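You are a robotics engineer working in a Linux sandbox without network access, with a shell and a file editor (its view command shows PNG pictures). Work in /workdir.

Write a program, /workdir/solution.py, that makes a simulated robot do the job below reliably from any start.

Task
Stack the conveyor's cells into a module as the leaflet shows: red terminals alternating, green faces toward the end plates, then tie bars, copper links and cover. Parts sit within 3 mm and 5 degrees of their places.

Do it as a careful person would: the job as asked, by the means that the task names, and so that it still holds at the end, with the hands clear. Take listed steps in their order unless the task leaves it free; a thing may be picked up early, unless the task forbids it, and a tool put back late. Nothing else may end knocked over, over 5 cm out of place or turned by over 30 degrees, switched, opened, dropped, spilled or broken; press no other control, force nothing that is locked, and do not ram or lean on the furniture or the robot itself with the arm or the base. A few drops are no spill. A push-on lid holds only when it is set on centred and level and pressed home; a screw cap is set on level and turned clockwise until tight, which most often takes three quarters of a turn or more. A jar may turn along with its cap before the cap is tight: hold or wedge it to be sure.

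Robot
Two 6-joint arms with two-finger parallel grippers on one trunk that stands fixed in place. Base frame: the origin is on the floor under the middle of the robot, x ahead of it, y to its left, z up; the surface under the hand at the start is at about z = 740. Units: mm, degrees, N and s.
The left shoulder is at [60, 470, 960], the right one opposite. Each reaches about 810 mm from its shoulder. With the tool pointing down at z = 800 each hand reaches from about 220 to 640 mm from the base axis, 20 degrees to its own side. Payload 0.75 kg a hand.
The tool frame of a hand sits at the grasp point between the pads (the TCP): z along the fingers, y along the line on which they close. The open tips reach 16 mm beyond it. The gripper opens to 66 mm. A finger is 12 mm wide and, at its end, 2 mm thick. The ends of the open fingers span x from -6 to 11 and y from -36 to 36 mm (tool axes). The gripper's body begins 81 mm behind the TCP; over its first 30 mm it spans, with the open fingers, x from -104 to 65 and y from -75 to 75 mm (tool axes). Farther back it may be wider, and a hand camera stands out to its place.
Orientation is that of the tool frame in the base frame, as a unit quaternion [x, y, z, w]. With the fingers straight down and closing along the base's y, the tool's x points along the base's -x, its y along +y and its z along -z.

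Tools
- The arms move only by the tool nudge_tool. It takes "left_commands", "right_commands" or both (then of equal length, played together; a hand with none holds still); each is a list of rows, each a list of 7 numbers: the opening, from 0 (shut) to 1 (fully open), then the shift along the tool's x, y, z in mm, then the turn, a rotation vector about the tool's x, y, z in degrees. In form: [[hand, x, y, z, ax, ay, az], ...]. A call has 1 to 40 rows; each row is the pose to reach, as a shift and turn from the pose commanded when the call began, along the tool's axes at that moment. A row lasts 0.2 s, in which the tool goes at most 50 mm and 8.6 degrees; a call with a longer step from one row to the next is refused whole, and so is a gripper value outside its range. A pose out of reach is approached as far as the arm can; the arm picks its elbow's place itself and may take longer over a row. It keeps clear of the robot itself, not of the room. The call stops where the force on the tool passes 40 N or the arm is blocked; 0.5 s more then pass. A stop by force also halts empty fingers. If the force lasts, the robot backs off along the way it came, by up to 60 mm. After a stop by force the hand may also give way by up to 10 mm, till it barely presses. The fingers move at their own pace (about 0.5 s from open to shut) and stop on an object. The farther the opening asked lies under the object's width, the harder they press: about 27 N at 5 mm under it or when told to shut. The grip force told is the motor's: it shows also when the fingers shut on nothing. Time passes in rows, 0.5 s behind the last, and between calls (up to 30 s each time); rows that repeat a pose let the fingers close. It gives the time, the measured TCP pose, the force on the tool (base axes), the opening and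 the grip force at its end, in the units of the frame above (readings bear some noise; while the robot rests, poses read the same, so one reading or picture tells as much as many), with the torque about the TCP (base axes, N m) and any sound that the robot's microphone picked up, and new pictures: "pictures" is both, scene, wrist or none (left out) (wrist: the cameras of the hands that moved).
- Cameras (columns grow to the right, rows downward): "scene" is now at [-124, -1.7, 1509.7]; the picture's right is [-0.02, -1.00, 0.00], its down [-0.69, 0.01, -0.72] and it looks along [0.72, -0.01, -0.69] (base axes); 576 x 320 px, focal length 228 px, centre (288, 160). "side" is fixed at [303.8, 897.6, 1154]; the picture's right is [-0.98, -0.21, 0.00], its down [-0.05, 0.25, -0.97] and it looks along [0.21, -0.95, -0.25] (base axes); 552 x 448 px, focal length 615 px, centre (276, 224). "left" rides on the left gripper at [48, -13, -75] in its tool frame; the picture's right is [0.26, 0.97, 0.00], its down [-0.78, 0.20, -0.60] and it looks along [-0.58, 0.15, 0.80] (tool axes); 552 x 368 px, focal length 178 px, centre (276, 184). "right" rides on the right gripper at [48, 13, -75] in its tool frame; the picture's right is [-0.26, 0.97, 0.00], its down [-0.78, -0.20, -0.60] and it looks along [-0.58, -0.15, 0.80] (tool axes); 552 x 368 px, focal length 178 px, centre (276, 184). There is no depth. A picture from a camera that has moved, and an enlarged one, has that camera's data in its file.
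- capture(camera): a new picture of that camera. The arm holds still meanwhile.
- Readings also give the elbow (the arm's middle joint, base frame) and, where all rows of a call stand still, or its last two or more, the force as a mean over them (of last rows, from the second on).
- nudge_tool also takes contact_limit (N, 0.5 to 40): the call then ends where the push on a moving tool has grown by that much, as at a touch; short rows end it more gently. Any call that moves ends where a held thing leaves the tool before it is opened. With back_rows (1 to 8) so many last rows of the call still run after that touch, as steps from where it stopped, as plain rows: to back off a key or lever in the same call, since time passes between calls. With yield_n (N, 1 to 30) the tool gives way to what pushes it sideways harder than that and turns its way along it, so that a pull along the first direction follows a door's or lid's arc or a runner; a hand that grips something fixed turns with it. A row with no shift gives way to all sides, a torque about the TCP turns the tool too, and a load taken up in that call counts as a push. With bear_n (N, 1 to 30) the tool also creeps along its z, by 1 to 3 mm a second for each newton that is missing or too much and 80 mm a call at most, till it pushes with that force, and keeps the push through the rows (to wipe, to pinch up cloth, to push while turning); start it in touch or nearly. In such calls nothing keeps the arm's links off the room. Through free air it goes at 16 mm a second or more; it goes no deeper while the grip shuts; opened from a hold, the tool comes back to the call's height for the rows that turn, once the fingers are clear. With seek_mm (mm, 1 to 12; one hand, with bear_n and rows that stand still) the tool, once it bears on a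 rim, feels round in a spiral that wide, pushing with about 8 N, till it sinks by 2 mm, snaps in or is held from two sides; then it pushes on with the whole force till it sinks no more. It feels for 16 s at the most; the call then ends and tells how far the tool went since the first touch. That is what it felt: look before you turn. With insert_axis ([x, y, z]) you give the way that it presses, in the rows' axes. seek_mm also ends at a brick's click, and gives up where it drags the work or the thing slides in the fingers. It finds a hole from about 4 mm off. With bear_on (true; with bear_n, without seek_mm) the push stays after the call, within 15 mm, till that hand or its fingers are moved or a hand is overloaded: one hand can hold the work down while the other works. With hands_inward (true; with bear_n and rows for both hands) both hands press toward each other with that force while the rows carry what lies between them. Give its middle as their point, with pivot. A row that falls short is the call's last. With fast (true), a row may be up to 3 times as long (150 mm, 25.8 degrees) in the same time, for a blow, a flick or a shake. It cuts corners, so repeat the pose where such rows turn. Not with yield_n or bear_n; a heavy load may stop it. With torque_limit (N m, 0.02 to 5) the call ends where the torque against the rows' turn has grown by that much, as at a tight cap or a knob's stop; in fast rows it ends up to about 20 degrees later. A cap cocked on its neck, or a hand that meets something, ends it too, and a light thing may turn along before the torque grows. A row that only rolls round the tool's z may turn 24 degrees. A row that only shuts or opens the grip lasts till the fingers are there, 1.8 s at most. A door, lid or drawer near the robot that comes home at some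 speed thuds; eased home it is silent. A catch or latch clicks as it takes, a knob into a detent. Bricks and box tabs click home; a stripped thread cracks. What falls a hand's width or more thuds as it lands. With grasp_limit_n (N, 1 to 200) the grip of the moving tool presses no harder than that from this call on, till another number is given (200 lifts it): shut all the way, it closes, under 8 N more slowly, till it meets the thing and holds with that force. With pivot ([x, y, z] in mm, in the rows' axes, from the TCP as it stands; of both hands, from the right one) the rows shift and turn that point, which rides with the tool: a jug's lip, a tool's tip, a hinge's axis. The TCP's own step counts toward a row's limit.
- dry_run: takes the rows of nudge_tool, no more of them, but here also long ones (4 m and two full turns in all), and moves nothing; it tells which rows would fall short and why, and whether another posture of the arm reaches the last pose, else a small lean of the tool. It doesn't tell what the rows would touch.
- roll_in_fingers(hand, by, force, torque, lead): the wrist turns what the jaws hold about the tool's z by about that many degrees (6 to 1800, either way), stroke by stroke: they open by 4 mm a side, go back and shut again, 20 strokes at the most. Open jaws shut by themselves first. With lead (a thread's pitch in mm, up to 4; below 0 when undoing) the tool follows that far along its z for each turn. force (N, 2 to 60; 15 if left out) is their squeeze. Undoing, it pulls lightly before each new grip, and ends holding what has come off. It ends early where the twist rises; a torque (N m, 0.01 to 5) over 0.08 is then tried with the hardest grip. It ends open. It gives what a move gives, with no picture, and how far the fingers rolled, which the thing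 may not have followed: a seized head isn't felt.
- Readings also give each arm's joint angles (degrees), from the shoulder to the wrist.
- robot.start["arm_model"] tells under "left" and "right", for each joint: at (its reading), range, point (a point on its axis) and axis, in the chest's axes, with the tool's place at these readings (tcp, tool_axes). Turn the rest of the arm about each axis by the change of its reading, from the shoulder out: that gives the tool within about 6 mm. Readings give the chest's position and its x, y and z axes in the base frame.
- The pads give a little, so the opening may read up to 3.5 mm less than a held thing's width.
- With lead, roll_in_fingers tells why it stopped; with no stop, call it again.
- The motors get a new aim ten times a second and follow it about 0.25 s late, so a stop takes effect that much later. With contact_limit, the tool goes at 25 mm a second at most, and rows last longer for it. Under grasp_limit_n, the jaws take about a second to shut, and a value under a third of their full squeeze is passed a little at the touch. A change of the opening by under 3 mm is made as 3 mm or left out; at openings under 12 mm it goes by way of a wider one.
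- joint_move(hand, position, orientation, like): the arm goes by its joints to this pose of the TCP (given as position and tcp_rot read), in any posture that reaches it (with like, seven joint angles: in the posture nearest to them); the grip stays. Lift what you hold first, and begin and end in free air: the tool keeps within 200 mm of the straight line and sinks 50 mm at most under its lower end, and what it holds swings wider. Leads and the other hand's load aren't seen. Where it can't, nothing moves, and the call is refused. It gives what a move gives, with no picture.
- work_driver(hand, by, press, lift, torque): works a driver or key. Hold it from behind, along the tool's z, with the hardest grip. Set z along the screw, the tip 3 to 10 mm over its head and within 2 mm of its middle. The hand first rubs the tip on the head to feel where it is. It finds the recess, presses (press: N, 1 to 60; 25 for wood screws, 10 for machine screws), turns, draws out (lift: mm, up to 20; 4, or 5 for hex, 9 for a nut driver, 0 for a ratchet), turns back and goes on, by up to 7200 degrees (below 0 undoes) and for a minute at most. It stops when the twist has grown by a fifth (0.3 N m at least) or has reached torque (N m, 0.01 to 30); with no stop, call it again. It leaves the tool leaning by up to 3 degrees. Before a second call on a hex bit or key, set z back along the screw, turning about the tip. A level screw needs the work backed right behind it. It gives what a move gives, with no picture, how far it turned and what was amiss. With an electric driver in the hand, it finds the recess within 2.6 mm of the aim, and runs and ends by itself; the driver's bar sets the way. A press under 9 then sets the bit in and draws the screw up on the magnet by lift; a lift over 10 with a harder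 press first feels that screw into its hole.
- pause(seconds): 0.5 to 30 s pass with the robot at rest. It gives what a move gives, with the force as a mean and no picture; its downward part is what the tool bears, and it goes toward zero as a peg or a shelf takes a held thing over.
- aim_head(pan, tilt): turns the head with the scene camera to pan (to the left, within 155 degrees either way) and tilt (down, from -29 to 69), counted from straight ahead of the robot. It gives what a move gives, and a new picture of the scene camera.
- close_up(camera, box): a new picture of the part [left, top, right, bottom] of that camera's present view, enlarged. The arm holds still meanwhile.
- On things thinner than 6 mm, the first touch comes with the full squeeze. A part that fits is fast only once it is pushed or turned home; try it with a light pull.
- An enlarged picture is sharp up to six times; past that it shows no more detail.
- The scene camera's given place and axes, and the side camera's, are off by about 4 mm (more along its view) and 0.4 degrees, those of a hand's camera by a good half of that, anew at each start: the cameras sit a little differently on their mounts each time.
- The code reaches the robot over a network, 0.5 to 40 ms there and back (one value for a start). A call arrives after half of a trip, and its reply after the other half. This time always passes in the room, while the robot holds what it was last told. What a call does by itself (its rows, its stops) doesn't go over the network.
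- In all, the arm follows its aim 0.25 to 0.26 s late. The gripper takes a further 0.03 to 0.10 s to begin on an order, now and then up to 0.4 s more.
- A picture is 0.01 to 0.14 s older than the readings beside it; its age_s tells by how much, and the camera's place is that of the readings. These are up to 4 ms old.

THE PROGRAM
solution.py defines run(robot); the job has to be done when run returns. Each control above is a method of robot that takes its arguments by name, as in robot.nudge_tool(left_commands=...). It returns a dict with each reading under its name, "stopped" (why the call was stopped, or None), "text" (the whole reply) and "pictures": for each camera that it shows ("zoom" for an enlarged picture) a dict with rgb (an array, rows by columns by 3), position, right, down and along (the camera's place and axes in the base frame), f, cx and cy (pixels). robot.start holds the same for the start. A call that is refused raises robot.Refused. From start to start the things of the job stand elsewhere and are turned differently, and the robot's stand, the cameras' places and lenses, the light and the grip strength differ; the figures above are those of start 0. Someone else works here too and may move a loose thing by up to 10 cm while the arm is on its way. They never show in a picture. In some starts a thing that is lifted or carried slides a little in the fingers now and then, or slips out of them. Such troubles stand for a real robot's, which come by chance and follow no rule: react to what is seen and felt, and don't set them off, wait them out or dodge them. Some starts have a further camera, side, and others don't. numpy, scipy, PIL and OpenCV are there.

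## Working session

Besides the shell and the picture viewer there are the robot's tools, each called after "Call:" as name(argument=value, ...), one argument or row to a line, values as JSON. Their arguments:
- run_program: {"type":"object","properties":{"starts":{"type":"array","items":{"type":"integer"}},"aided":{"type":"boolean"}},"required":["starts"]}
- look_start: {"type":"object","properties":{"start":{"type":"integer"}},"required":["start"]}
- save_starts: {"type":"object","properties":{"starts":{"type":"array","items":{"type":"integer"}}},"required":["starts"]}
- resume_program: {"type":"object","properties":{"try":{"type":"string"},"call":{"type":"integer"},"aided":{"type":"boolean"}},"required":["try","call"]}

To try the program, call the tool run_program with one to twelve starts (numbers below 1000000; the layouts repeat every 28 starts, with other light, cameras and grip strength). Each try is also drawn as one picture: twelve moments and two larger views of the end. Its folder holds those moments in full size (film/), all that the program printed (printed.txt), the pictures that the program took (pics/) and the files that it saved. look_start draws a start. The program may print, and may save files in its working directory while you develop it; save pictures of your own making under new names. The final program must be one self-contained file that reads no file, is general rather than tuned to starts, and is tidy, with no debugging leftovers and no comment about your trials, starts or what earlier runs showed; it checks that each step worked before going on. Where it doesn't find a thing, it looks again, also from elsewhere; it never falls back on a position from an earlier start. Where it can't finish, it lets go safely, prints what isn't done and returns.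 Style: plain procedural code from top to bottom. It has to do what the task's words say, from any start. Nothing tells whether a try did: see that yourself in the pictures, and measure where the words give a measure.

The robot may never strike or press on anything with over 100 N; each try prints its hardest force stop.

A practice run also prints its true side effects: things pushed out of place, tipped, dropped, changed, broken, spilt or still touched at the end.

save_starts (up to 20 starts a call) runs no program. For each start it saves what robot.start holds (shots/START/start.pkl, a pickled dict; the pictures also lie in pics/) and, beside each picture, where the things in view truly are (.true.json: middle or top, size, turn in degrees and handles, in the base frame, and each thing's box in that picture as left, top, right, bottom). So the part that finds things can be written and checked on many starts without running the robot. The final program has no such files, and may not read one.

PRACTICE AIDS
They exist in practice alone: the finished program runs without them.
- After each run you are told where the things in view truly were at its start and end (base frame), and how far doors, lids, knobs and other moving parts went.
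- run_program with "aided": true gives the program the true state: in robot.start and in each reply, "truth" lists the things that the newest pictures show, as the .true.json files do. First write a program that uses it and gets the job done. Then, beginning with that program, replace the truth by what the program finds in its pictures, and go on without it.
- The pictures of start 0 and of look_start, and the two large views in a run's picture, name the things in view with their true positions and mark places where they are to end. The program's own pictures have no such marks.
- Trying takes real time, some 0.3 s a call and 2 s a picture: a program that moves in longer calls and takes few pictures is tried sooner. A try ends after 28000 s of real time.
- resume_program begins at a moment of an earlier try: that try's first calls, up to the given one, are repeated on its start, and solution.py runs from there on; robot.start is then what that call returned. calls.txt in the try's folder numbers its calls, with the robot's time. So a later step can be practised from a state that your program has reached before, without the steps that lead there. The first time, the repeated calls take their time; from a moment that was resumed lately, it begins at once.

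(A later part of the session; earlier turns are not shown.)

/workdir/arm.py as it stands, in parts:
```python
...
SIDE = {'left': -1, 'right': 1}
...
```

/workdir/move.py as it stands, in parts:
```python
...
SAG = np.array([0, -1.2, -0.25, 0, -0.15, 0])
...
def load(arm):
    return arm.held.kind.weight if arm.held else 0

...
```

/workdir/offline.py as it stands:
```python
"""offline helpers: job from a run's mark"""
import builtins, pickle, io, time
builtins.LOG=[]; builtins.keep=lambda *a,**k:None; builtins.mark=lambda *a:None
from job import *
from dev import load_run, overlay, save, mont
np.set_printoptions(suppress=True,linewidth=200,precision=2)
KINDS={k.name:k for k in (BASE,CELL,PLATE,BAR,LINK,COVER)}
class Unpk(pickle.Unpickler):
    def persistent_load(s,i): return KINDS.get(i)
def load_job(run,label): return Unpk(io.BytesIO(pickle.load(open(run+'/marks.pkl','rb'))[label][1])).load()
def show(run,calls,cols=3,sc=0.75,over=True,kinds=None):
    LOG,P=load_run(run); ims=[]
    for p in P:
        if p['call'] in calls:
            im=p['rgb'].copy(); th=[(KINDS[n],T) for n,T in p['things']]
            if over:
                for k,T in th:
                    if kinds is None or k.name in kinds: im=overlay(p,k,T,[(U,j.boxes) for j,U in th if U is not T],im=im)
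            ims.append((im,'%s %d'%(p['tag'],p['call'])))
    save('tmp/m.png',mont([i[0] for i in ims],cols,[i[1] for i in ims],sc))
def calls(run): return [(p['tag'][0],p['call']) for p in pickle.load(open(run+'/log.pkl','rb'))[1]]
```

```bash
cd /workdir && grep -E '^==|PLAN|RESULT|STOP|>>|LOST|SLIP|FOUND|FAILED|not seen|Error|Not done|prepare' runs/024_start5/out.txt | cut -c1-150; cat runs/024_start5/printed.txt | tail -30
```

```text
== start call 0 t 0 wall 0 cpu 1 {}
== s0 call 38 t 79 wall 148 cpu 15 {'joint_move': 10, 'aim_head': 3, 'close_up': 27, 'nudge_tool': 89}
PLAN r c11 L45x q39>31(-173,27,0) end plate [ 660.39 -297.17  740.  ]
PLAN r c4 L8 q5>22 end plate [ 278.98 -221.56  740.  ]
  RESULT end plate 0.94 [-0.45  1.7  -0.2 ]
== s1 call 76 t 146 wall 280 cpu 17 {'joint_move': 10, 'aim_head': 3, 'close_up': 40, 'nudge_tool': 206}
  prepare end plate 11.3 11.3
  prepare tie bar 4.4 None
  prepare tie bar 4.4 None
  prepare copper link 4.4 None
  prepare copper link 5.4 None
  prepare copper link 4.7 None
  prepare copper link 4.4 None
  prepare copper link 4.4 None
  prepare copper link 4.4 None
  prepare copper link inf 13.5
PLAN r c14 L8a10 q64>46(88,-302,0) copper link [ 579.89 -264.98  740.  ]
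  prepare copper link 4.6 None
  prepare cover 4.4 None
== p call 102 t 186 wall 368 cpu 20 {'joint_move': 10, 'aim_head': 3, 'close_up': 44, 'nudge_tool': 287}
PLAN r c7 L30 q36H>41 cell [327.69  60.55 789.5 ]
  RESULT cell 0.93 [-1.14 -0.52 -0.12]
== s2 call 146 t 248 wall 489 cpu 22 {'joint_move': 10, 'aim_head': 3, 'close_up': 51, 'nudge_tool': 401}
PLAN l c9 L30 q27>53H(-173,87,0) cell [400.65  61.04 789.5 ]
PLAN r c4 L8 q22>27 cell [ 277.05 -156.52  740.  ]
  RESULT cell 0.86 [-0.53 -1.46 -0.  ]
== s3 call 190 t 330 wall 650 cpu 24 {'joint_move': 10, 'aim_head': 3, 'close_up': 62, 'nudge_tool': 548}
PLAN l c11 L30 q38H>53H(-173,87,0) cell [472.06  61.22 789.5 ]
PLAN r c4 L8 q22>20 cell [ 277.84 -155.77  740.  ]
  RESULT cell 0.86 [-0.04 -1.56  0.06]
== s4 call 230 t 407 wall 793 cpu 27 {'joint_move': 10, 'aim_head': 3, 'close_up': 71, 'nudge_tool': 679}
PLAN l c9 L30 q4>53H(-173,87,0) cell [327.93 225.74 789.5 ]
PLAN r c4 L8 q23>30 cell [ 280.38 -156.    740.  ]
  RESULT cell 0.83 [-0.74 -2.41  0.08]
== s5 call 273 t 489 wall 949 cpu 31 {'joint_move': 10, 'aim_head': 3, 'close_up': 80, 'nudge_tool': 823}
PLAN l c9 L8 q17>27(-124,306,50) cell [399.3  225.95 789.5 ]
PLAN r c6 L23 q40H>43H cell [327.83  61.64 789.5 ]
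  RESULT cell 0.84 [-0.17 -1.13 -0.02]
== s6 call 328 t 579 wall 1113 cpu 34 {'joint_move': 10, 'aim_head': 3, 'close_up': 89, 'nudge_tool': 974}
PLAN l c11 L30 q36H>53H(-173,87,0) cell [543.33 226.74 789.5 ]
PLAN r c4 L8 q22>35 cell [ 278.85 -156.15  740.  ]
  RESULT cell 0.82 [-0.7   0.01 -0.13]
== s7 call 380 t 671 wall 1277 cpu 38 {'joint_move': 10, 'aim_head': 3, 'close_up': 98, 'nudge_tool': 1125}
PLAN l c12 L37 q49H>56H(-173,57,0) cell [543.59  61.38 789.5 ]
PLAN r c4 L8 q19>30 cell [ 279.96 -186.42  740.  ]
  RESULT cell 0.84 [-0.81 -0.7  -0.06]
== s8 call 438 t 769 wall 1449 cpu 42 {'joint_move': 10, 'aim_head': 3, 'close_up': 106, 'nudge_tool': 1286}
PLAN l c9 L30 q24>53H(-173,87,0) cell [470.01 226.03 789.5 ]
PLAN r c4 L8 q23>41H cell [ 278.94 -155.45  740.  ]
  RESULT cell 0.74 [-0.97 -0.43  0.09]
== s9 call 481 t 851 wall 1592 cpu 46 {'joint_move': 10, 'aim_head': 3, 'close_up': 115, 'nudge_tool': 1416}
PLAN r c11 L30x q48H>53(28,-452,0) end plate [ 594.89 -125.4   740.  ]
PLAN r c4 L8 q33>43 end plate [ 476.95 -696.35  740.  ]
  RESULT end plate 0.89 [ 0.65 -1.98  0.25]
== s10 call 542 t 948 wall 1765 cpu 51 {'joint_move': 10, 'aim_head': 3, 'close_up': 126, 'nudge_tool': 1573}
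PLAN r c4 L8 q23>32 tie bar [ 387.37 -549.59  740.  ]
  RESULT tie bar 0.97 [ 0.42  0.33 -0.27]
== s11 call 576 t 998 wall 1852 cpu 53 {'joint_move': 10, 'aim_head': 3, 'close_up': 131, 'nudge_tool': 1652}
PLAN r c4 L8 q31>24 tie bar [ 429.85 -653.21  740.  ]
  RESULT tie bar 0.95 [-0.16 -0.6  -0.57]
== s12 call 595 t 1027 wall 1909 cpu 55 {'joint_move': 10, 'aim_head': 3, 'close_up': 137, 'nudge_tool': 1703}
PLAN r c7 L8 q18>40 copper link [ 290.33 -339.42  740.  ]
  RESULT copper link 0.84 [-1.72 -0.81 -0.03]
== s13 call 625 t 1071 wall 1992 cpu 57 {'joint_move': 10, 'aim_head': 3, 'close_up': 143, 'nudge_tool': 1777}
PLAN r c6 L8 q28>35 copper link [ 441.78 -455.53  740.  ]
  RESULT copper link 0.8 [-1.57 -2.7   0.87]
== s14 call 644 t 1099 wall 2048 cpu 59 {'joint_move': 10, 'aim_head': 3, 'close_up': 148, 'nudge_tool': 1826}
PLAN r c6 L15 q18>29 copper link [ 300.45 -525.72  740.  ]
  RESULT copper link 0.57 [-1.26 -0.78  1.46]
== s15 call 662 t 1128 wall 2101 cpu 61 {'joint_move': 10, 'aim_head': 3, 'close_up': 154, 'nudge_tool': 1871}
PLAN r c6 L8 q18>27 copper link [ 293.46 -586.01  740.  ]
  RESULT copper link 0.82 [-1.44 -1.87 -1.5 ]
== s16 call 686 t 1162 wall 2174 cpu 63 {'joint_move': 10, 'aim_head': 3, 'close_up': 160, 'nudge_tool': 1936}
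PLAN r c6 L15 q40>18 copper link [ 548.13 -550.36  740.  ]
LOST copper link [ 548.13 -550.36  740.  ]
FAILED
FOUND copper link [ 563.31 -563.75  740.  ] 0.95 [ 15.18 -13.38   0.     0.     0.   179.84]
PLAN r c6 L8 q24>26 copper link [ 342.01 -674.4   740.  ]
  RESULT copper link 0.6 [-1.26 -2.74 -0.09]
== s17 call 709 t 1203 wall 2257 cpu 67 {'joint_move': 10, 'aim_head': 3, 'close_up': 169, 'nudge_tool': 2005}
PLAN r c6 L8 q33>15 copper link [ 314.14 -764.77  740.  ]
  RESULT copper link 0.86 [-0.65 -1.15 -0.01]
== s18 call 727 t 1236 wall 2315 cpu 70 {'joint_move': 10, 'aim_head': 3, 'close_up': 175, 'nudge_tool': 2055}
PLAN r c22 L45a10 q41>36(8,-392,0) copper link [ 563.31 -563.75  740.  ]
LOST copper link [ 563.31 -563.75  740.  ]
FAILED
FOUND copper link [ 563.3  -563.74  740.  ] 0.95 [-0.01  0.01  0.    0.    0.   -0.06]
PLAN r c24 L45a10 q41>36(8,-392,0) copper link [ 563.3  -563.74  740.  ]
LOST copper link [ 563.3  -563.74  740.  ]
FAILED
FOUND copper link [ 563.3  -563.74  740.  ] 0.95 [-0.    0.    0.    0.    0.    0.04]
PLAN r c26 L45a10 q41>36(8,-392,0) copper link [ 563.3  -563.74  740.  ]
LOST copper link [ 563.3  -563.74  740.  ]
FAILED
FOUND copper link [ 563.31 -563.75  740.  ] 0.95 [ 0.02 -0.01  0.    0.    0.    0.  ]
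PLAN r c28 L45a10 q41>36(8,-392,0) copper link [ 563.31 -563.75  740.  ]
LOST copper link [ 563.31 -563.75  740.  ]
FAILED
FOUND copper link [ 563.31 -563.75  740.  ] 0.95 [-0. -0.  0.  0.  0.  0.]
PLAN r c30 L45a10 q41>36(8,-392,0) copper link [ 563.31 -563.75  740.  ]
LOST copper link [ 563.31 -563.75  740.  ]
FAILED
FOUND copper link [ 563.3  -563.76  740.  ] 0.95 [-0.01 -0.    0.    0.    0.    0.01]
PLAN r c32 L45a10 q41>36(8,-392,0) copper link [ 563.3  -563.76  740.  ]
LOST copper link [ 563.3  -563.76  740.  ]
FAILED
FOUND copper link [ 563.3  -563.73  740.  ] 0.95 [-0.01  0.02  0.    0.    0.   -0.06]
PLAN r c34 L45a10 q41>36(8,-392,0) copper link [ 563.3  -563.73  740.  ]
LOST copper link [ 563.3  -563.73  740.  ]
FAILED
FOUND copper link [ 563.31 -563.74  740.  ] 0.95 [ 0.01 -0.    0.    0.    0.    0.04]
PLAN r c36 L45a10 q41>36(8,-392,0) copper link [ 563.31 -563.74  740.  ]
LOST copper link [ 563.31 -563.74  740.  ]
FAILED
FOUND copper link [ 563.32 -563.75  740.  ] 0.95 [ 0.01 -0.01  0.    0.    0.   -0.01]
PLAN r c38 L45a10 q41>36(8,-392,0) copper link [ 563.32 -563.75  740.  ]
LOST copper link [ 563.32 -563.75  740.  ]
FAILED
FOUND copper link [ 563.3  -563.74  740.  ] 0.95 [-0.02  0.    0.    0.    0.    0.  ]
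PLAN r c40 L45a10 q41>36(8,-392,0) copper link [ 563.3  -563.74  740.  ]
LOST copper link [ 563.3  -563.74  740.  ]
FAILED
FOUND copper link [ 563.31 -563.75  740.  ] 0.95 [ 0.01 -0.01  0.    0.    0.   -0.02]
PLAN r c42 L45a10 q41>36(8,-392,0) copper link [ 563.31 -563.75  740.  ]
LOST copper link [ 563.31 -563.75  740.  ]
FAILED
FOUND copper link [ 563.3  -563.74  740.  ] 0.95 [-0.01  0.01  0.    0.    0.    0.02]
PLAN r c44 L45a10 q41>36(8,-392,0) copper link [ 563.3  -563.74  740.  ]
LOST copper link [ 563.3  -563.74  740.  ]
FAILED
FOUND copper link [ 563.31 -563.75  740.  ] 0.95 [ 0.   -0.01  0.    0.    0.   -0.  ]
PLAN r c46 L45a10 q41>36(8,-392,0) copper link [ 563.31 -563.75  740.  ]
LOST copper link [ 563.31 -563.75  740.  ]
FAILED
FOUND copper link [ 563.31 -563.75  740.  ] 0.95 [ 0.   -0.    0.    0.    0.    0.02]
PLAN r c48 L45a10 q41>36(8,-392,0) copper link [ 563.31 -563.75  740.  ]
LOST copper link [ 563.31 -563.75  740.  ]
FAILED
FOUND copper link [ 563.31 -563.74  740.  ] 0.95 [ 0.  0.  0.  0.  0. -0.]
Not done: the copper link of step 19 of 20 is not in place, nor any part after it.
== end call 811 t 1397 wall 2594 cpu 100 {'joint_move': 10, 'aim_head': 3, 'close_up': 217, 'nudge_tool': 2262}
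```

```bash
cd /workdir && sed -n '/== s9/,$p' runs/024_start0/out.txt | cut -c1-150 | grep -v travel | head -150
```

```text
== s9 call 576 t 1054 wall 1832 cpu 58 {'joint_move': 12, 'aim_head': 3, 'close_up': 128, 'nudge_tool': 1631}
PLAN r c6 L15 q40>39 end plate [ 607.89 -664.86  740.  ]
  sight 0.93 [ 1.63  2.44 -1.31  1.42 -1.24  0.27]
  hunt 0 [-0.17 -1.7   0.52 -0.15 -0.09  0.03]
  hunt 2 [ 0.31 -0.24 -0.69  0.5   0.32 -0.23]
  gap 7.7 27.6 [ 0.   -0.45  0.58  0.21 -0.53  0.29]
  held 0.92 [ 1.02  0.02 -0.82 -0.09  1.12  0.33] [1.49 0.7  1.22 0.51 0.86 0.2 ] 5 7.7
  module 0.84 [ 0.17  1.98 -0.47  0.27 -0.05  0.35] [0.22 0.21 0.11 0.09 0.1  0.05]
  held 0.91 [ 0.56  0.38 -1.81 -0.2   0.76  0.19] [1.5  0.34 1.16 0.2  0.93 0.2 ] 6 7.7
  hunt 5 [ 0.18  0.46 -0.15 -0.   -0.02  0.16]
  module 0.83 [ 0.18 -0.68  0.05 -0.18 -0.09 -0.04] [0.22 0.21 0.1  0.1  0.11 0.05]
  held 0.9 [ 1.11  0.5  -1.18 -0.32  1.21  0.22] [1.54 0.31 1.15 0.18 0.95 0.21] 7 7.7
  hunt 0 [ 0.39  0.2  -0.45 -0.09 -0.09  0.09]
  before [ 0.07  0.31  2.45  0.25 -0.05 -0.09] [  50.09   36.93   62.3   -14.36   72.08 -126.4 ]
  sink 9.5 4.2
  entered [-1.27  0.17 -1.77  0.03  0.41 -0.13]
  hunt 7 [ 0.43 -0.56 -0.3  -0.3  -0.18 -0.15]
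  module 0.84 [-0.03 -0.11  0.26 -0.09  0.07  0.12] [0.22 0.21 0.1  0.1  0.1  0.05]
  held 0.9 [ 1.18  0.4  -1.16 -0.27  1.24  0.23] [1.54 0.31 1.14 0.18 0.94 0.22] 7 7.7
  hunt 3 [-0.14  0.01 -0.73 -0.44  0.01  0.08]
  before [ 0.64  0.54  2.75  0.6  -0.14 -0.08] [  49.98   36.75   62.55  -14.2    71.79 -126.61]
  sink 9.7 5.6
  entered [-1.06 -0.52 -2.92  0.17  0.44 -0.26]
  hunt 10 [ 0.39  0.21 -0.36  0.59 -0.48  0.03]
  module 0.82 [-0.47  0.28 -0.06  0.08  0.01 -0.06] [0.22 0.2  0.1  0.09 0.1  0.05]
  held 0.92 [ 1.19  0.33 -1.15 -0.24  1.23  0.24] [1.52 0.3  1.15 0.18 0.94 0.2 ] 7 7.7
  hunt 3 [-0.71  0.09  0.1   0.5  -0.35  0.08]
  before [ 1.07  0.32  1.9  -0.35  0.21 -0.08] [  50.16   37.97   60.47  -14.44   73.61 -126.71]
  sink 8.9 7.9
  entered [-0.51 -1.44 -5.99 -1.05  0.57  0.03]
  sink 5.1 1.9
  module 0.82 [ 1.01 -1.37 -0.22 -0.44 -0.29  0.18] [0.22 0.2  0.11 0.1  0.1  0.06]
  held 0.92 [ 1.01  0.21 -1.34 -0.09  1.06  0.3 ] [1.5  0.37 1.13 0.22 0.92 0.2 ] 6 7.7
  down [ 0.06  0.48  1.34  0.2   0.4  -0.48]
  base 0.86 [-0.78  1.74  1.06  0.14  0.05 -0.5 ] [0.22 0.25 0.5  0.15 0.18 0.08]
  RESULT end plate 0.95 [ 0.61 -1.2  -0.11]
    other cell 0.73 [-0.23 -3.74  0.54]
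    other cell 0.85 [ 0.25 -3.77  0.19]
    other cell 0.84 [ 0.42 -3.92 -0.09]
== s10 call 629 t 1127 wall 1961 cpu 61 {'joint_move': 12, 'aim_head': 3, 'close_up': 135, 'nudge_tool': 1749}
PLAN r c4 L8 q26>39 tie bar [ 420.37 -540.57  740.  ]
  sight 0.98 [ 1.22 -0.29 -1.77 -0.48 -0.23 -0.23]
  hunt 0 [-1.58 -0.5  -0.47  0.1   0.27 -0.49]
  hunt 2 [-0.13 -0.36 -0.06  0.55 -0.38 -0.12]
  gap 15.1 26.7 [ 0.63  0.28  0.16  0.35 -0.4   0.33]
  held 0.98 [-1.13 -0.36  0.87  0.47  0.17  0.  ] [0.13 1.81 0.88 0.53 1.09 0.13] 1 15.1
  module 0.76 [ 1.16  0.39 -0.1   0.02 -0.63 -0.04] [0.2  0.19 0.1  0.1  0.12 0.04]
  mate 0.0 [0. 0. 0. 0. 0. 0.]
  mate 0.82 [-0.16  0.09  0.   -0.1  -0.09  0.02]
  held 0.9 [-1.01 -0.14 -0.63  0.5   0.99  0.01] [0.14 1.81 0.95 0.56 1.09 0.11] 1 15.1
  hunt 0 [ 0.16 -0.    0.02  0.23 -0.04  0.04]
  module 0.76 [ 0.35 -0.22 -0.2  -0.11 -0.15 -0.05] [0.17 0.16 0.09 0.09 0.11 0.04]
  mate 0.0 [0. 0. 0. 0. 0. 0.]
  mate 0.93 [-0.13 -0.02 -0.02 -0.06 -0.01 -0.02]
  held 0.9 [-0.76 -0.21 -0.21  0.01  0.7  -0.11] [0.15 1.81 0.92 0.56 1.09 0.13] 1 15.1
  hunt 0 [ 0.05  0.04 -0.07  0.07 -0.36  0.  ]
  before [ 0.27  0.17  2.07  0.06  0.18 -0.01] [ 37.27  37.64  65.36  -9.2   82.7  -49.97]
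  sink 9.1 7.5
  entered [-1.7  -1.04 -5.44 -0.26  0.82 -0.16]
  sink 10.4 7.6
  module 0.74 [-0.47  0.48 -0.22  0.07  0.28 -0.16] [0.15 0.14 0.07 0.08 0.1  0.04]
  mate 0.0 [0. 0. 0. 0. 0. 0.]
  mate 0.8 [-0.02  0.01 -0.02 -0.09  0.08 -0.01]
  held 0.95 [-0.2  -0.19  0.44 -0.04  0.39 -0.13] [0.14 1.84 0.88 0.54 1.1  0.13] 1 15.1
  down [-0.41 -0.31  0.08 -0.07 -0.07  0.35]
  base 0.99 [ 0.33 -0.23 -0.05 -0.03 -0.03  0.03] [0.78 0.68 1.04 0.2  0.22 0.29]
  RESULT tie bar 0.96 [-1.17  0.84 -0.11]
    other end plate 0.96 [-1.73 -0.22  0.04]
    other end plate 0.96 [-0.11 -0.61  0.28]
== s11 call 648 t 1158 wall 2016 cpu 63 {'joint_move': 12, 'aim_head': 3, 'close_up': 140, 'nudge_tool': 1797}
PLAN r c4 L8 q31>31 tie bar [ 472.  -538.6  740. ]
  sight 0.98 [ 1.65 -0.24 -2.16 -0.43 -0.32 -0.27]
  hunt 1 [ 0.05  0.4  -0.8  -0.59 -0.43 -0.03]
  hunt 5 [ 1.48  0.76 -0.02 -0.64 -0.52 -0.  ]
  gap 15.1 27.5 [-1.11 -1.1   0.2   0.37  0.61  0.06]
  held 0.98 [-1.13 -0.34  0.4   0.38  0.32 -0.06] [0.19 1.82 0.86 0.48 1.11 0.13] 0 15.1
  module 0.82 [-1.24  0.31  0.49  0.13  0.69 -0.19] [0.23 0.16 0.11 0.08 0.12 0.04]
  mate 0.0 [0. 0. 0. 0. 0. 0.]
  mate 0.88 [ 0.07 -0.2  -0.05  0.15  0.04  0.  ]
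  held 0.98 [-0.8  -0.15 -0.44  0.19  0.63  0.07] [0.15 1.81 0.86 0.55 1.1  0.13] 1 15.1
  hunt 7 [-0.13  0.54 -0.06  0.1  -0.89  0.07]
  module 0.81 [-0.23  0.25 -0.09  0.09  0.26  0.01] [0.21 0.15 0.1  0.08 0.11 0.04]
  mate 0.0 [0. 0. 0. 0. 0. 0.]
  mate 0.88 [-0.11 -0.1  -0.05  0.07 -0.11  0.  ]
  held 0.96 [-0.69 -0.13 -0.2  -0.2   0.46  0.  ] [0.15 1.82 0.86 0.56 1.1  0.13] 0 15.1
  hunt 2 [-0.03  0.28 -0.19  0.17 -0.61 -0.17]
  before [ 0.33 -0.02  2.2  -0.01  0.42  0.17] [ 39.81  29.57  79.17  -7.04  77.93 -47.75]
  sink 9.2 8.6
  entered [-0.17 -0.18 -6.43 -0.33  1.06  0.09]
  sink 4.9 2.7
  module 0.78 [ 0.2  -0.35 -0.08 -0.08 -0.09  0.05] [0.18 0.13 0.08 0.07 0.1  0.03]
  mate 0.0 [0. 0. 0. 0. 0. 0.]
  mate 0.9 [ 0.06 -0.05 -0.02  0.03  0.   -0.  ]
  held 0.93 [-0.16 -0.19  0.2  -0.13  0.39 -0.02] [0.15 1.86 0.88 0.61 1.11 0.15] 0 15.1
  down [ 0.33  0.81 -0.76  0.11 -0.08  0.05]
  base 0.99 [ 0.81 -0.62  0.03 -0.08 -0.11  0.04] [1.48 1.73 1.06 0.28 0.26 0.3 ]
  RESULT tie bar 0.95 [-1.5  -0.21 -0.5 ]
    other end plate 0.96 [-1.36  0.9  -0.17]
    other end plate 0.91 [-0.56  0.96  0.68]
== s12 call 680 t 1203 wall 2097 cpu 65 {'joint_move': 12, 'aim_head': 3, 'close_up': 145, 'nudge_tool': 1871}
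PLAN r c9 L30 q20>40 copper link [ 366.6  -381.05  740.  ]
  sight 0.81 [ 1.5  -1.28 -1.35  0.01  0.04 -0.3 ]
  hunt 2 [-0.56 -0.28  2.45  0.17 -0.39 -0.22]
  hunt 1 [ 0.31  0.2  -0.67 -0.8  -0.51 -0.35]
  gap 19.0 26.8 [-1.44  0.42  0.37 -0.76  0.69  0.1 ]
  held 0.85 [ 0.37  0.04  0.59 -0.32  1.13  0.3 ] [0.07 0.06 0.23 1.02 1.08 0.23] 1 19.0
  module 0.54 [-0.63 -0.88 -0.45 -0.05  0.04 -0.42] [0.2  0.16 0.25 0.07 0.1  0.06]
  mate 0.5 [ 0.13 -0.68  0.    0.41  0.08 -0.18]
  mate 0.55 [ 0.01  0.79  0.08 -0.48 -0.11  0.6 ]
  held 0.88 [-0.29 -0.13  2.5  -0.39  1.27 -0.33] [0.07 0.07 0.25 1.04 1.04 0.25] 10 19.0
  hunt 7 [ 0.26 -0.23  0.92  0.14  0.11 -0.05]
  module 0.59 [ 0.25 -0.09 -0.    0.05  0.04 -0.05] [0.21 0.18 0.26 0.09 0.1  0.06]
  mate 0.38 [ 0.01  0.02  0.   -0.01  0.01  0.04]
  mate 0.67 [ 0.03  0.05 -0.09 -0.1  -0.22  0.25]
  held 0.69 [-0.28 -0.14  2.42 -0.43  1.03 -0.42] [0.08 0.07 0.34 1.24 1.06 0.29] 7 19.0
  hunt 0 [ 0.46 -0.14  0.61  0.25  0.2   0.52]
  before [-0.3   0.25  1.42 -0.16 -0.37 -0.52] [ 30.    39.47  67.63  26.78  63.45 107.93]
  sink 7.9 5.7
  entered [-1.22  0.5  -4.34 -0.31  0.16 -0.64]
  sink 7.2 2.8
  module 0.57 [ 0.02  0.22 -0.1   0.11  0.01  0.04] [0.21 0.2  0.27 0.1  0.1  0.07]
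  mate 0.5 [-0.    0.03 -0.   -0.01  0.02  0.06]
  mate 0.6 [ 0.14 -0.52  0.01  0.27 -0.   -0.25]
  held 0.83 [ 0.65  0.07  0.98 -0.21  3.01 -0.14] [0.09 0.08 0.28 1.22 1.07 0.31] 6 18.8
  down [-1.15  1.21  2.33 -0.29  0.72 -0.76]
  base 0.87 [-0.5   0.43  0.35  0.08  0.13  0.33] [0.48 0.35 0.92 0.18 0.19 0.17]
  RESULT copper link 0.62 [-1.08 -2.16  0.28]
    other cell 0.68 [ 0.17 -2.61 -1.47]
    other cell 0.8 [ 0.38 -2.52  0.62]
== s13 call 707 t 1247 wall 2179 cpu 68 {'joint_move': 12, 'aim_head': 3, 'close_up': 150, 'nudge_tool': 1945}
PLAN r c4 L8 q19>41 copper link [ 366.82 -452.5   740.  ]
  sight 0.98 [ 2.18 -2.27 -1.84 -0.01  0.03  0.01]
  hunt 1 [ 0.58  0.25 -2.28  0.23  0.41 -0.02]
  hunt 3 [-1.04 -0.36  0.12  0.18  0.31  0.41]
  gap 19.0 27.3 [-0.13 -1.02 -0.05  0.42  0.04 -0.36]
  held 0.97 [-0.9  -0.21  0.08  0.25 -0.09 -0.38] [0.09 0.08 0.32 0.59 0.85 0.16] 1 19.0
  module 0.56 [-0.36  0.7  -0.37 -0.01  0.16 -0.22] [0.16 0.32 0.16 0.16 0.08 0.06]
  mate 0.37 [ 0.31  0.05 -0.01 -0.04  0.21  0.03]
  mate 0.57 [ 0.14  0.17  0.07 -0.06 -0.01  0.72]
  held 0.87 [-0.94 -0.24  0.04  0.72  0.54 -0.17] [0.09 0.14 0.42 0.71 0.98 0.22] 2 19.0
  hunt 3 [-0.38  0.24  1.16 -0.43 -0.71 -0.02]
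  module 0.59 [-0.16 -0.07 -0.11  0.01  0.09  0.07] [0.16 0.3  0.15 0.14 0.08 0.06]
  mate 0.35 [ 0.    0.15 -0.01 -0.08  0.03  0.04]
  mate 0.58 [ 0.07 -0.    0.05  0.03  0.03  0.05]
  held 0.86 [-1.41 -0.42  0.95  0.65 -0.85 -0.39] [0.11 0.16 0.55 0.93 1.   0.25] 3 19.0
  hunt 2 [-0.44  0.29  0.65 -0.32 -0.52 -0.27]
  before [ 0.66 -0.18  1.34  0.43  0.34  0.27] [ 32.24  40.31  62.05   4.38  75.12 124.69]
  sink 7.8 9.5
  entered [-0.32 -1.2  -8.13  0.06  1.09  0.2 ]
  sink 3.4 1.0
```

```bash
cd /workdir && grep -E -B3 -A6 'STOP|LOST|SLIP' runs/024_start0/out.txt runs/024_start3/out.txt runs/023*/out.txt | cut -c1-190 | head -90; ls runs/024_start0; grep -h 'held' runs/024*/out.txt | awk '{ if ($(NF-1)>=20) print }' | cut -c1-150
```

```text
runs/024_start0/out.txt-  hunt 0 [-0.28  1.13  0.21 -0.02  0.04 -0.2 ]
runs/024_start0/out.txt-  hunt 3 [-0.89 -0.35 -0.02 -0.3   0.19 -0.18]
runs/024_start0/out.txt-  gap 0.0 19.5 [0.97 0.82 0.27 0.15 0.4  0.3 ]
runs/024_start0/out.txt:SLIPPED copper link [ 306.56 -183.3   737.13]
runs/024_start0/out.txt-FAILED
runs/024_start0/out.txt-PLAN r c9 L0 q28>24(-113,-476,0) copper link [ 306.56 -183.3   740.  ]
runs/024_start0/out.txt-  travel right 41.0 [[25.0, 106.0, 57.0], [25.0, 106.0, 57.0], [21.0, 113.0, 47.0], [21.0, 113.0, 47.0]]
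runs/024_start0/out.txt-  sight 0.0 [0. 0. 0. 0. 0. 0.]
runs/024_start0/out.txt:LOST copper link [ 306.56 -183.3   740.  ]
runs/024_start0/out.txt-FAILED
runs/024_start0/out.txt-  travel right 39.0 [[21.0, 113.0, 48.0], [11.0, 108.0, 62.0], [-11.0, 98.0, 95.0], [-11.0, 98.0, 95.0]]
runs/024_start0/out.txt-FOUND copper link [312.12 -95.   740.  ] 0.97 [ 5.55 88.3   0.    0.    0.    4.33]
runs/024_start0/out.txt-PLAN r c9 L8 q34>38(87,-266,0) copper link [312.12 -95.   740.  ]
runs/024_start0/out.txt-  travel right 26.0 [[-11.0, 98.0, 95.0], [-11.0, 98.0, 95.0], [21.0, 99.0, 54.0], [27.0, 102.0, 45.0]]
runs/024_start0/out.txt-  sight 0.98 [ 1.98 -0.21 -3.44 -0.13  0.13  0.26]
--
runs/024_start0/out.txt-  held 0.86 [ 0.09 -0.72  0.01  0.34  0.13  0.09] [0.25 0.29 0.16 0.21 0.16 0.08] 0 26.3
runs/024_start0/out.txt-  travel left 39.0 [[-1.0, 124.0, 52.0], [-9.0, 112.0, 71.0], [45.0, 33.0, 86.0], [49.0, 54.0, 64.0]]
runs/024_start0/out.txt-   >> 350 nudge_tool stopped in row 6 (left hand): the held thing left the tool; the commanded pose is now the measured one
runs/024_start0/out.txt:STOP [ 342.37  280.06 1013.95] [ 27.54  -8.84 110.11  11.89  71.26 112.64] 0.0
runs/024_start0/out.txt-FAILED
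runs/024_start0/out.txt-  travel left 28.0 [[-9.0, 110.0, 71.0], [-9.0, 110.0, 71.0], [46.0, 42.0, 78.0], [49.0, 54.0, 64.0]]
runs/024_start0/out.txt:SLIPPED cell [ 292.08 -101.67  774.09]
runs/024_start0/out.txt-PLAN r c4 L8 q30>31 cell [ 292.08 -101.67  740.  ]
runs/024_start0/out.txt-  travel left 96.0 [[45.0, 42.0, 77.0], [45.0, 42.0, 77.0], [-11.0, 98.0, 92.0], [-11.0, 98.0, 92.0]]
runs/024_start0/out.txt-  travel right 34.0 [[-12.0, 98.0, 95.0], [-12.0, 98.0, 95.0], [26.0, 87.0, 75.0], [26.0, 87.0, 75.0]]
runs/024_start0/out.txt-  sight 0.12 [-15.35  -1.17  -0.6    0.17   0.12  -0.06]
runs/024_start0/out.txt:LOST cell [ 292.08 -101.67  740.  ]
runs/024_start0/out.txt-FAILED
runs/024_start0/out.txt-  travel right 32.0 [[26.0, 87.0, 75.0], [26.0, 87.0, 75.0], [-11.0, 98.0, 95.0], [-11.0, 98.0, 95.0]]
runs/024_start0/out.txt-FOUND cell [338.41 283.93 789.5 ] 0.76 [ 46.33 385.6   49.5    0.     0.    -0.39]
runs/024_start0/out.txt-PLAN l c9 L15 q11>50H(-173,95,0) cell [338.41 283.93 789.5 ]
runs/024_start0/out.txt-  travel left 34.0 [[-12.0, 98.0, 92.0], [-12.0, 98.0, 92.0], [7.0, 108.0, 75.0], [7.0, 108.0, 75.0]]
runs/024_start0/out.txt-  sight 0.9 [-1.73  0.21 -0.77  0.13  0.16  0.13]
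--
runs/024_start0/out.txt-  hunt 2 [ 0.3   0.5   0.12  0.73  0.17 -0.08]
runs/024_start0/out.txt-  gap 26.3 26.9 [-0.29 -0.35  0.02 -0.18 -0.72  0.05]
runs/024_start0/out.txt-   >> 485 nudge_tool stopped in row 7 (right hand): the held thing left the tool; the commanded pose is now the measured one
runs/024_start0/out.txt:STOP [294.09 -86.17 860.35] [ 61.75  29.89  85.58  -6.81  72.79 -25.36] 0.0
runs/024_start0/out.txt:SLIPPED cell [294.82 -86.61 767.59]
runs/024_start0/out.txt-FAILED
runs/024_start0/out.txt-PLAN r c4 L8 q25>46H cell [294.82 -86.61 740.  ]
runs/024_start0/out.txt-  travel right 35.0 [[23.0, 76.0, 87.0], [23.0, 76.0, 87.0], [20.0, 98.0, 58.0], [20.0, 98.0, 58.0]]
runs/024_start0/out.txt-  sight 0.9 [ 0.35 -5.63 -2.91  0.38 -0.59 -3.59]
runs/024_start0/out.txt-  hunt 1 [-0.38  1.13  0.49  0.33  0.31 -0.26]
runs/024_start0/out.txt-  hunt 2 [ 0.53 -0.19 -0.02  0.33  0.13  0.07]
--
runs/023_start4/out.txt-  hunt 2 [-0.66  0.15 -0.52 -0.26  0.29  0.49]
runs/023_start4/out.txt-  gap 26.2 33.0 [-0.01 -0.54  0.51  0.4  -0.26 -0.4 ]
runs/023_start4/out.txt-   >> 189 nudge_tool stopped in row 6 (right hand): the held thing left the tool; the commanded pose is now the measured one
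runs/023_start4/out.txt:STOP [425.47  12.37 881.93] [ 50.39  49.24  46.97   8.88  73.26 136.16] 0.0
runs/023_start4/out.txt:LOST cell [425.37  14.82 788.3 ]
runs/023_start4/out.txt-PLAN r c8 L15a5 q46H>55H cell [425.37  14.82 788.3 ]
runs/023_start4/out.txt-  travel right 31.0 [[48.0, 41.0, 80.0], [48.0, 41.0, 80.0], [43.0, 49.0, 74.0], [43.0, 49.0, 74.0]]
runs/023_start4/out.txt-  sight 0.41 [-6.61  4.03 -1.86  0.09  0.26  0.18]
runs/023_start4/out.txt-PLAN r c8 L15a5 q46H>55H cell [425.37  14.82 788.3 ]
runs/023_start4/out.txt-  travel right 25.0 [[44.0, 49.0, 74.0], [44.0, 49.0, 74.0], [43.0, 49.0, 74.0], [43.0, 49.0, 74.0]]
runs/023_start4/out.txt-  sight 0.41 [-6.81  3.18  2.85  0.44  0.24  0.28]
calls.txt
film
film.png
log.pkl
marks.pkl
out.txt
pics
printed.txt
solution.py
  held 0.96 [ 4.19  0.01  6.36 -0.33  3.78  0.36] [2.2  1.44 1.57 0.69 0.99 0.41] 50 21.6
  held 0.86 [ 0.44 -0.11  5.87  0.    1.2   0.2 ] [0.29 0.29 0.16 0.19 0.2  0.07] 56 26.3
   >> 350 nudge_tool stopped in row 6 (left hand): the held thing left the tool; the commanded pose is now the measured one
   >> 485 nudge_tool stopped in row 7 (right hand): the held thing left the tool; the commanded pose is now the measured one
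  held 0.96 [ 4.34 -0.61  3.29 -0.12  2.81  0.08] [2.2  1.25 1.39 0.58 1.   0.4 ] 34 21.8
   >> 145 nudge_tool stopped in row 40 (left hand): the held thing left the tool; the commanded pose is now the measured one
  held 0.85 [-9.1   0.57 -2.26 -0.89 -6.57 -0.05] [0.26 0.26 0.13 0.17 0.19 0.09] 182 26.4
  held 0.79 [-17.99  -1.13  -9.14  -0.59 -13.61   1.65] [0.22 0.36 0.16 0.22 0.19 0.1 ] 790 27.3
```

```bash
cd /workdir && cat > a.py <<'E'
from offline import *
for s in (0,3,4,5):
    LOG,P=pickle.load(open('runs/024_start%d/log.pkl'%s,'rb'))
    for n in SIDE:
        B=np.array([l[8] for l in LOG if l[1]==n])-SAG
        print(s,n,len(B),'lo',np.percentile(B,2,axis=0),'hi',np.percentile(B,98,axis=0),'med',np.median(B,0))
    G=[l for l in LOG if l[0]=='glide' and l[10]]
    E=np.array([l[6]-l[3] for l in G]); print('  glide err sd',E.std(0),'max',np.abs(E).max(0))
E
python3 a.py; grep -h '  hunt' runs/024_start[035]/out.txt | awk '{print $2}' | sort -n | uniq -c; grep -h '  hunt 10' runs/024_start[035]/out.txt; grep -h '  down' runs/024_start[035]/out.txt | head -70
```

```text
0 left 85 lo [-0.26 -0.08 -0.76 -0.05 -0.06 -0.26] hi [0.07 0.71 0.15 0.41 0.34 0.19] med [-0.03  0.23 -0.26  0.07  0.18 -0.01]
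0 right 465 lo [-0.35 -0.29 -0.51 -0.25 -0.13 -0.35] hi [0.15 0.46 0.21 0.4  0.49 0.23] med [ 0.    0.14 -0.19 -0.05  0.15 -0.01]
  glide err sd [0.18 0.46 0.4  0.26 0.24 0.3 ] max [0.67 1.38 1.52 1.27 0.78 1.16]
3 left 69 lo [-0.14  0.02 -0.53 -0.08 -0.09 -0.25] hi [ 0.03  0.57 -0.07  0.32  0.31  0.17] med [-0.05  0.25 -0.28  0.04  0.11 -0.03]
3 right 405 lo [-0.26 -0.43 -0.41 -0.13 -0.21 -0.26] hi [0.13 0.38 0.44 0.23 0.42 0.28] med [-0.09  0.09 -0.08  0.07  0.12  0.03]
  glide err sd [0.12 0.39 0.29 0.18 0.23 0.22] max [0.42 1.13 1.48 0.64 0.74 0.67]
4 left 39 lo [-0.15 -0.04 -0.42  0.   -0.32 -0.23] hi [0.09 0.7  0.16 0.25 0.28 0.08] med [-0.04  0.3  -0.16  0.08  0.09 -0.09]
4 right 101 lo [-1.49 -0.3  -0.96 -1.21 -0.33 -0.29] hi [0.04 1.86 0.89 0.19 1.52 0.52] med [-0.05  0.16 -0.2   0.04  0.19  0.03]
  glide err sd [0.13 0.5  0.51 0.17 0.32 0.23] max [0.37 1.47 1.88 0.45 0.97 0.59]
5 left 67 lo [-0.12 -0.12 -0.49 -0.03 -0.06 -0.17] hi [0.02 0.53 0.04 0.4  0.34 0.2 ] med [-0.05  0.17 -0.21  0.15  0.12 -0.02]
5 right 414 lo [-0.15 -0.11 -0.79 -0.17 -0.19 -0.23] hi [0.12 0.96 0.02 0.17 0.55 0.23] med [-0.    0.27 -0.44  0.03  0.34 -0.  ]
  glide err sd [0.15 0.41 0.27 0.19 0.21 0.25] max [0.52 1.62 1.02 0.65 0.7  0.77]
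    114 0
     98 1
     49 2
     28 3
     11 4
     20 5
      7 6
      7 7
      4 8
      3 9
     22 10
  hunt 10 [ 0.11  2.03 -0.11  0.65 -0.26 -0.18]
  hunt 10 [ 0.67  1.12 -0.47 -0.01  0.42 -0.08]
  hunt 10 [-0.48  0.8   1.24 -0.59  0.63 -0.23]
  hunt 10 [-0.24  0.1   2.27 -0.76  0.74 -0.06]
  hunt 10 [ 0.81 -1.45  2.23 -0.39  0.45 -0.11]
  hunt 10 [-0.36 -3.08 -0.35 -0.31  0.7  -0.15]
  hunt 10 [ 0.39  0.21 -0.36  0.59 -0.48  0.03]
  hunt 10 [-0.01  2.44  0.16  0.23 -0.53 -0.36]
  hunt 10 [-0.56 -2.92 -0.84  0.78 -0.1   0.56]
  hunt 10 [-0.1  -2.24  1.56 -0.75  0.37  0.6 ]
  hunt 10 [-0.3  -1.85  3.05 -0.76  0.38  0.25]
  hunt 10 [ 0.11 -0.15  0.67 -0.82  0.41 -0.25]
  hunt 10 [ 0.98  0.61 -1.12  0.08 -0.67 -0.03]
  hunt 10 [-0.71 -0.45  0.07  0.18 -0.42  0.06]
  hunt 10 [ -3.29   1.23 -12.6    0.06   1.7   -0.12]
  hunt 10 [ 0.16 -1.44 -0.11 -0.77  0.59  0.1 ]
  hunt 10 [ 0.14 -2.85 -0.13 -0.89  0.74 -0.07]
  hunt 10 [ 0.19  1.14 -0.65 -0.58  0.39 -0.17]
  hunt 10 [ 0.42 -1.05 -0.26 -0.91  0.58 -0.32]
  hunt 10 [ 0.43 -1.14 -0.2  -0.85  0.63 -0.26]
  hunt 10 [ 0.67  0.74  1.47  0.76 -0.49 -0.06]
  hunt 10 [-0.48 -0.67 -0.95  0.21 -0.96 -0.12]
  down [-1.28 -0.46  0.05  0.21  0.26 -0.05]
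  down [ 0.06 -0.07 -0.36 -0.62  0.31 -0.02]
  down [-0.61  0.71  0.37 -0.29 -0.22  0.11]
  down [-0.9  -0.8   0.48 -0.54 -0.27 -0.24]
  down [ 0.39  1.18 -0.05 -0.14 -0.09 -0.09]
  down [-0.27  0.46  0.31 -0.29  0.05  0.04]
  down [-0.85 -1.38  1.13 -0.35  0.17 -0.18]
  down [-0.69 -0.77  0.39 -0.17  0.32  0.02]
  down [-0.1  -0.66  0.19 -0.52 -0.15  0.09]
  down [ 0.06  0.48  1.34  0.2   0.4  -0.48]
  down [-0.41 -0.31  0.08 -0.07 -0.07  0.35]
  down [ 0.33  0.81 -0.76  0.11 -0.08  0.05]
  down [-1.15  1.21  2.33 -0.29  0.72 -0.76]
  down [ 0.85  0.6  -0.56  0.13  0.84  0.85]
  down [-0.79 -0.45 -0.81 -0.72  0.42  1.18]
  down [-0.01  0.39 -0.42  0.07  1.68  0.24]
  down [-0.36 -1.46 -1.28 -0.53  0.63  1.22]
  down [-0.24 -1.56 -0.68 -0.14  1.45 -0.52]
  down [-0.87 -1.28 -1.23 -0.18  1.21 -0.27]
  down [-1.45 -1.38  0.73 -0.95  0.48 -0.17]
  down [-0.99 -5.42  0.31 -2.95  0.26 -0.32]
  down [-0.87  1.19  1.04 -0.5  -0.04  0.03]
  down [-0.15  0.39  0.3  -0.6   0.59 -0.48]
  down [-0.37  0.24  0.25 -0.41 -0.21 -0.69]
  down [-0.36  0.   -0.02 -0.01 -0.16 -0.23]
  down [-0.87  0.06 -0.01 -0.82 -0.05 -0.38]
  down [-0.91 -0.74  0.13 -0.    0.   -0.18]
  down [-0.58 -0.11 -0.12  0.1   0.43 -0.26]
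  down [-0.46 -0.28 -0.33 -1.07  0.22 -0.05]
  down [-0.49 -0.77  1.33 -0.19  0.06  0.13]
  down [0.17 0.57 0.67 0.29 0.17 0.48]
  down [-0.37  0.59  0.17 -0.12  0.19  0.39]
  down [-0.59 -0.59  0.16 -0.96  0.87 -0.53]
  down [ 0.05  0.2  -2.1  -1.54  0.88 -0.07]
  down [-0.58 -0.94 -0.72  0.1   1.42  0.01]
  down [-0.52 -0.61  0.04  0.27  1.26  0.13]
  down [-0.24 -0.66 -0.63 -0.61  1.51  0.46]
  down [-0.63 -0.45 -0.76 -0.25  1.46 -0.81]
  down [-0.51 -1.01 -0.12 -0.96  1.77 -0.45]
  down [-0.58 -0.66 -1.09 -0.11  1.02 -0.04]
  down [-0.89 -0.35  0.76 -0.03  0.34 -0.25]
  down [-0.91  1.1  -0.88 -0.2   0.04 -0.07]
  down [ 0.09  0.31  0.36 -0.01 -0.41 -0.29]
  down [-0.05  0.98  0.04 -0.85 -0.17  0.13]
  down [-0.88 -0.24  0.38 -0.38  0.   -0.06]
  down [-0.34  0.11  0.12  0.11 -0.02 -0.07]
  down [-0.6   1.55 -0.52  1.29 -0.02  0.14]
  down [-0.56  0.97  0.52 -1.5  -0.4   0.13]
  down [-0.45  0.21  0.27  0.34 -0.07 -0.  ]
  down [-1.21 -0.8   3.3  -0.18  0.43  0.43]
  down [ 1.35 -0.67  1.49  0.11 -0.05  0.28]
  down [ 0.95 -0.06  0.34 -0.09 -0.35  0.07]
  down [-0.94  0.48  0.93 -1.41  1.09 -0.98]
  down [-1.22 -1.25 -0.72 -0.26  1.17 -1.46]
  down [-1.17  0.39  0.71  0.23  1.16  0.21]
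  down [-1.13 -0.7  -0.79 -0.6   0.94 -1.  ]
  down [-0.46 -1.91 -0.53 -0.3   0.87  0.32]
  down [-1.12 -1.26 -1.52 -1.04  1.21  0.09]
```

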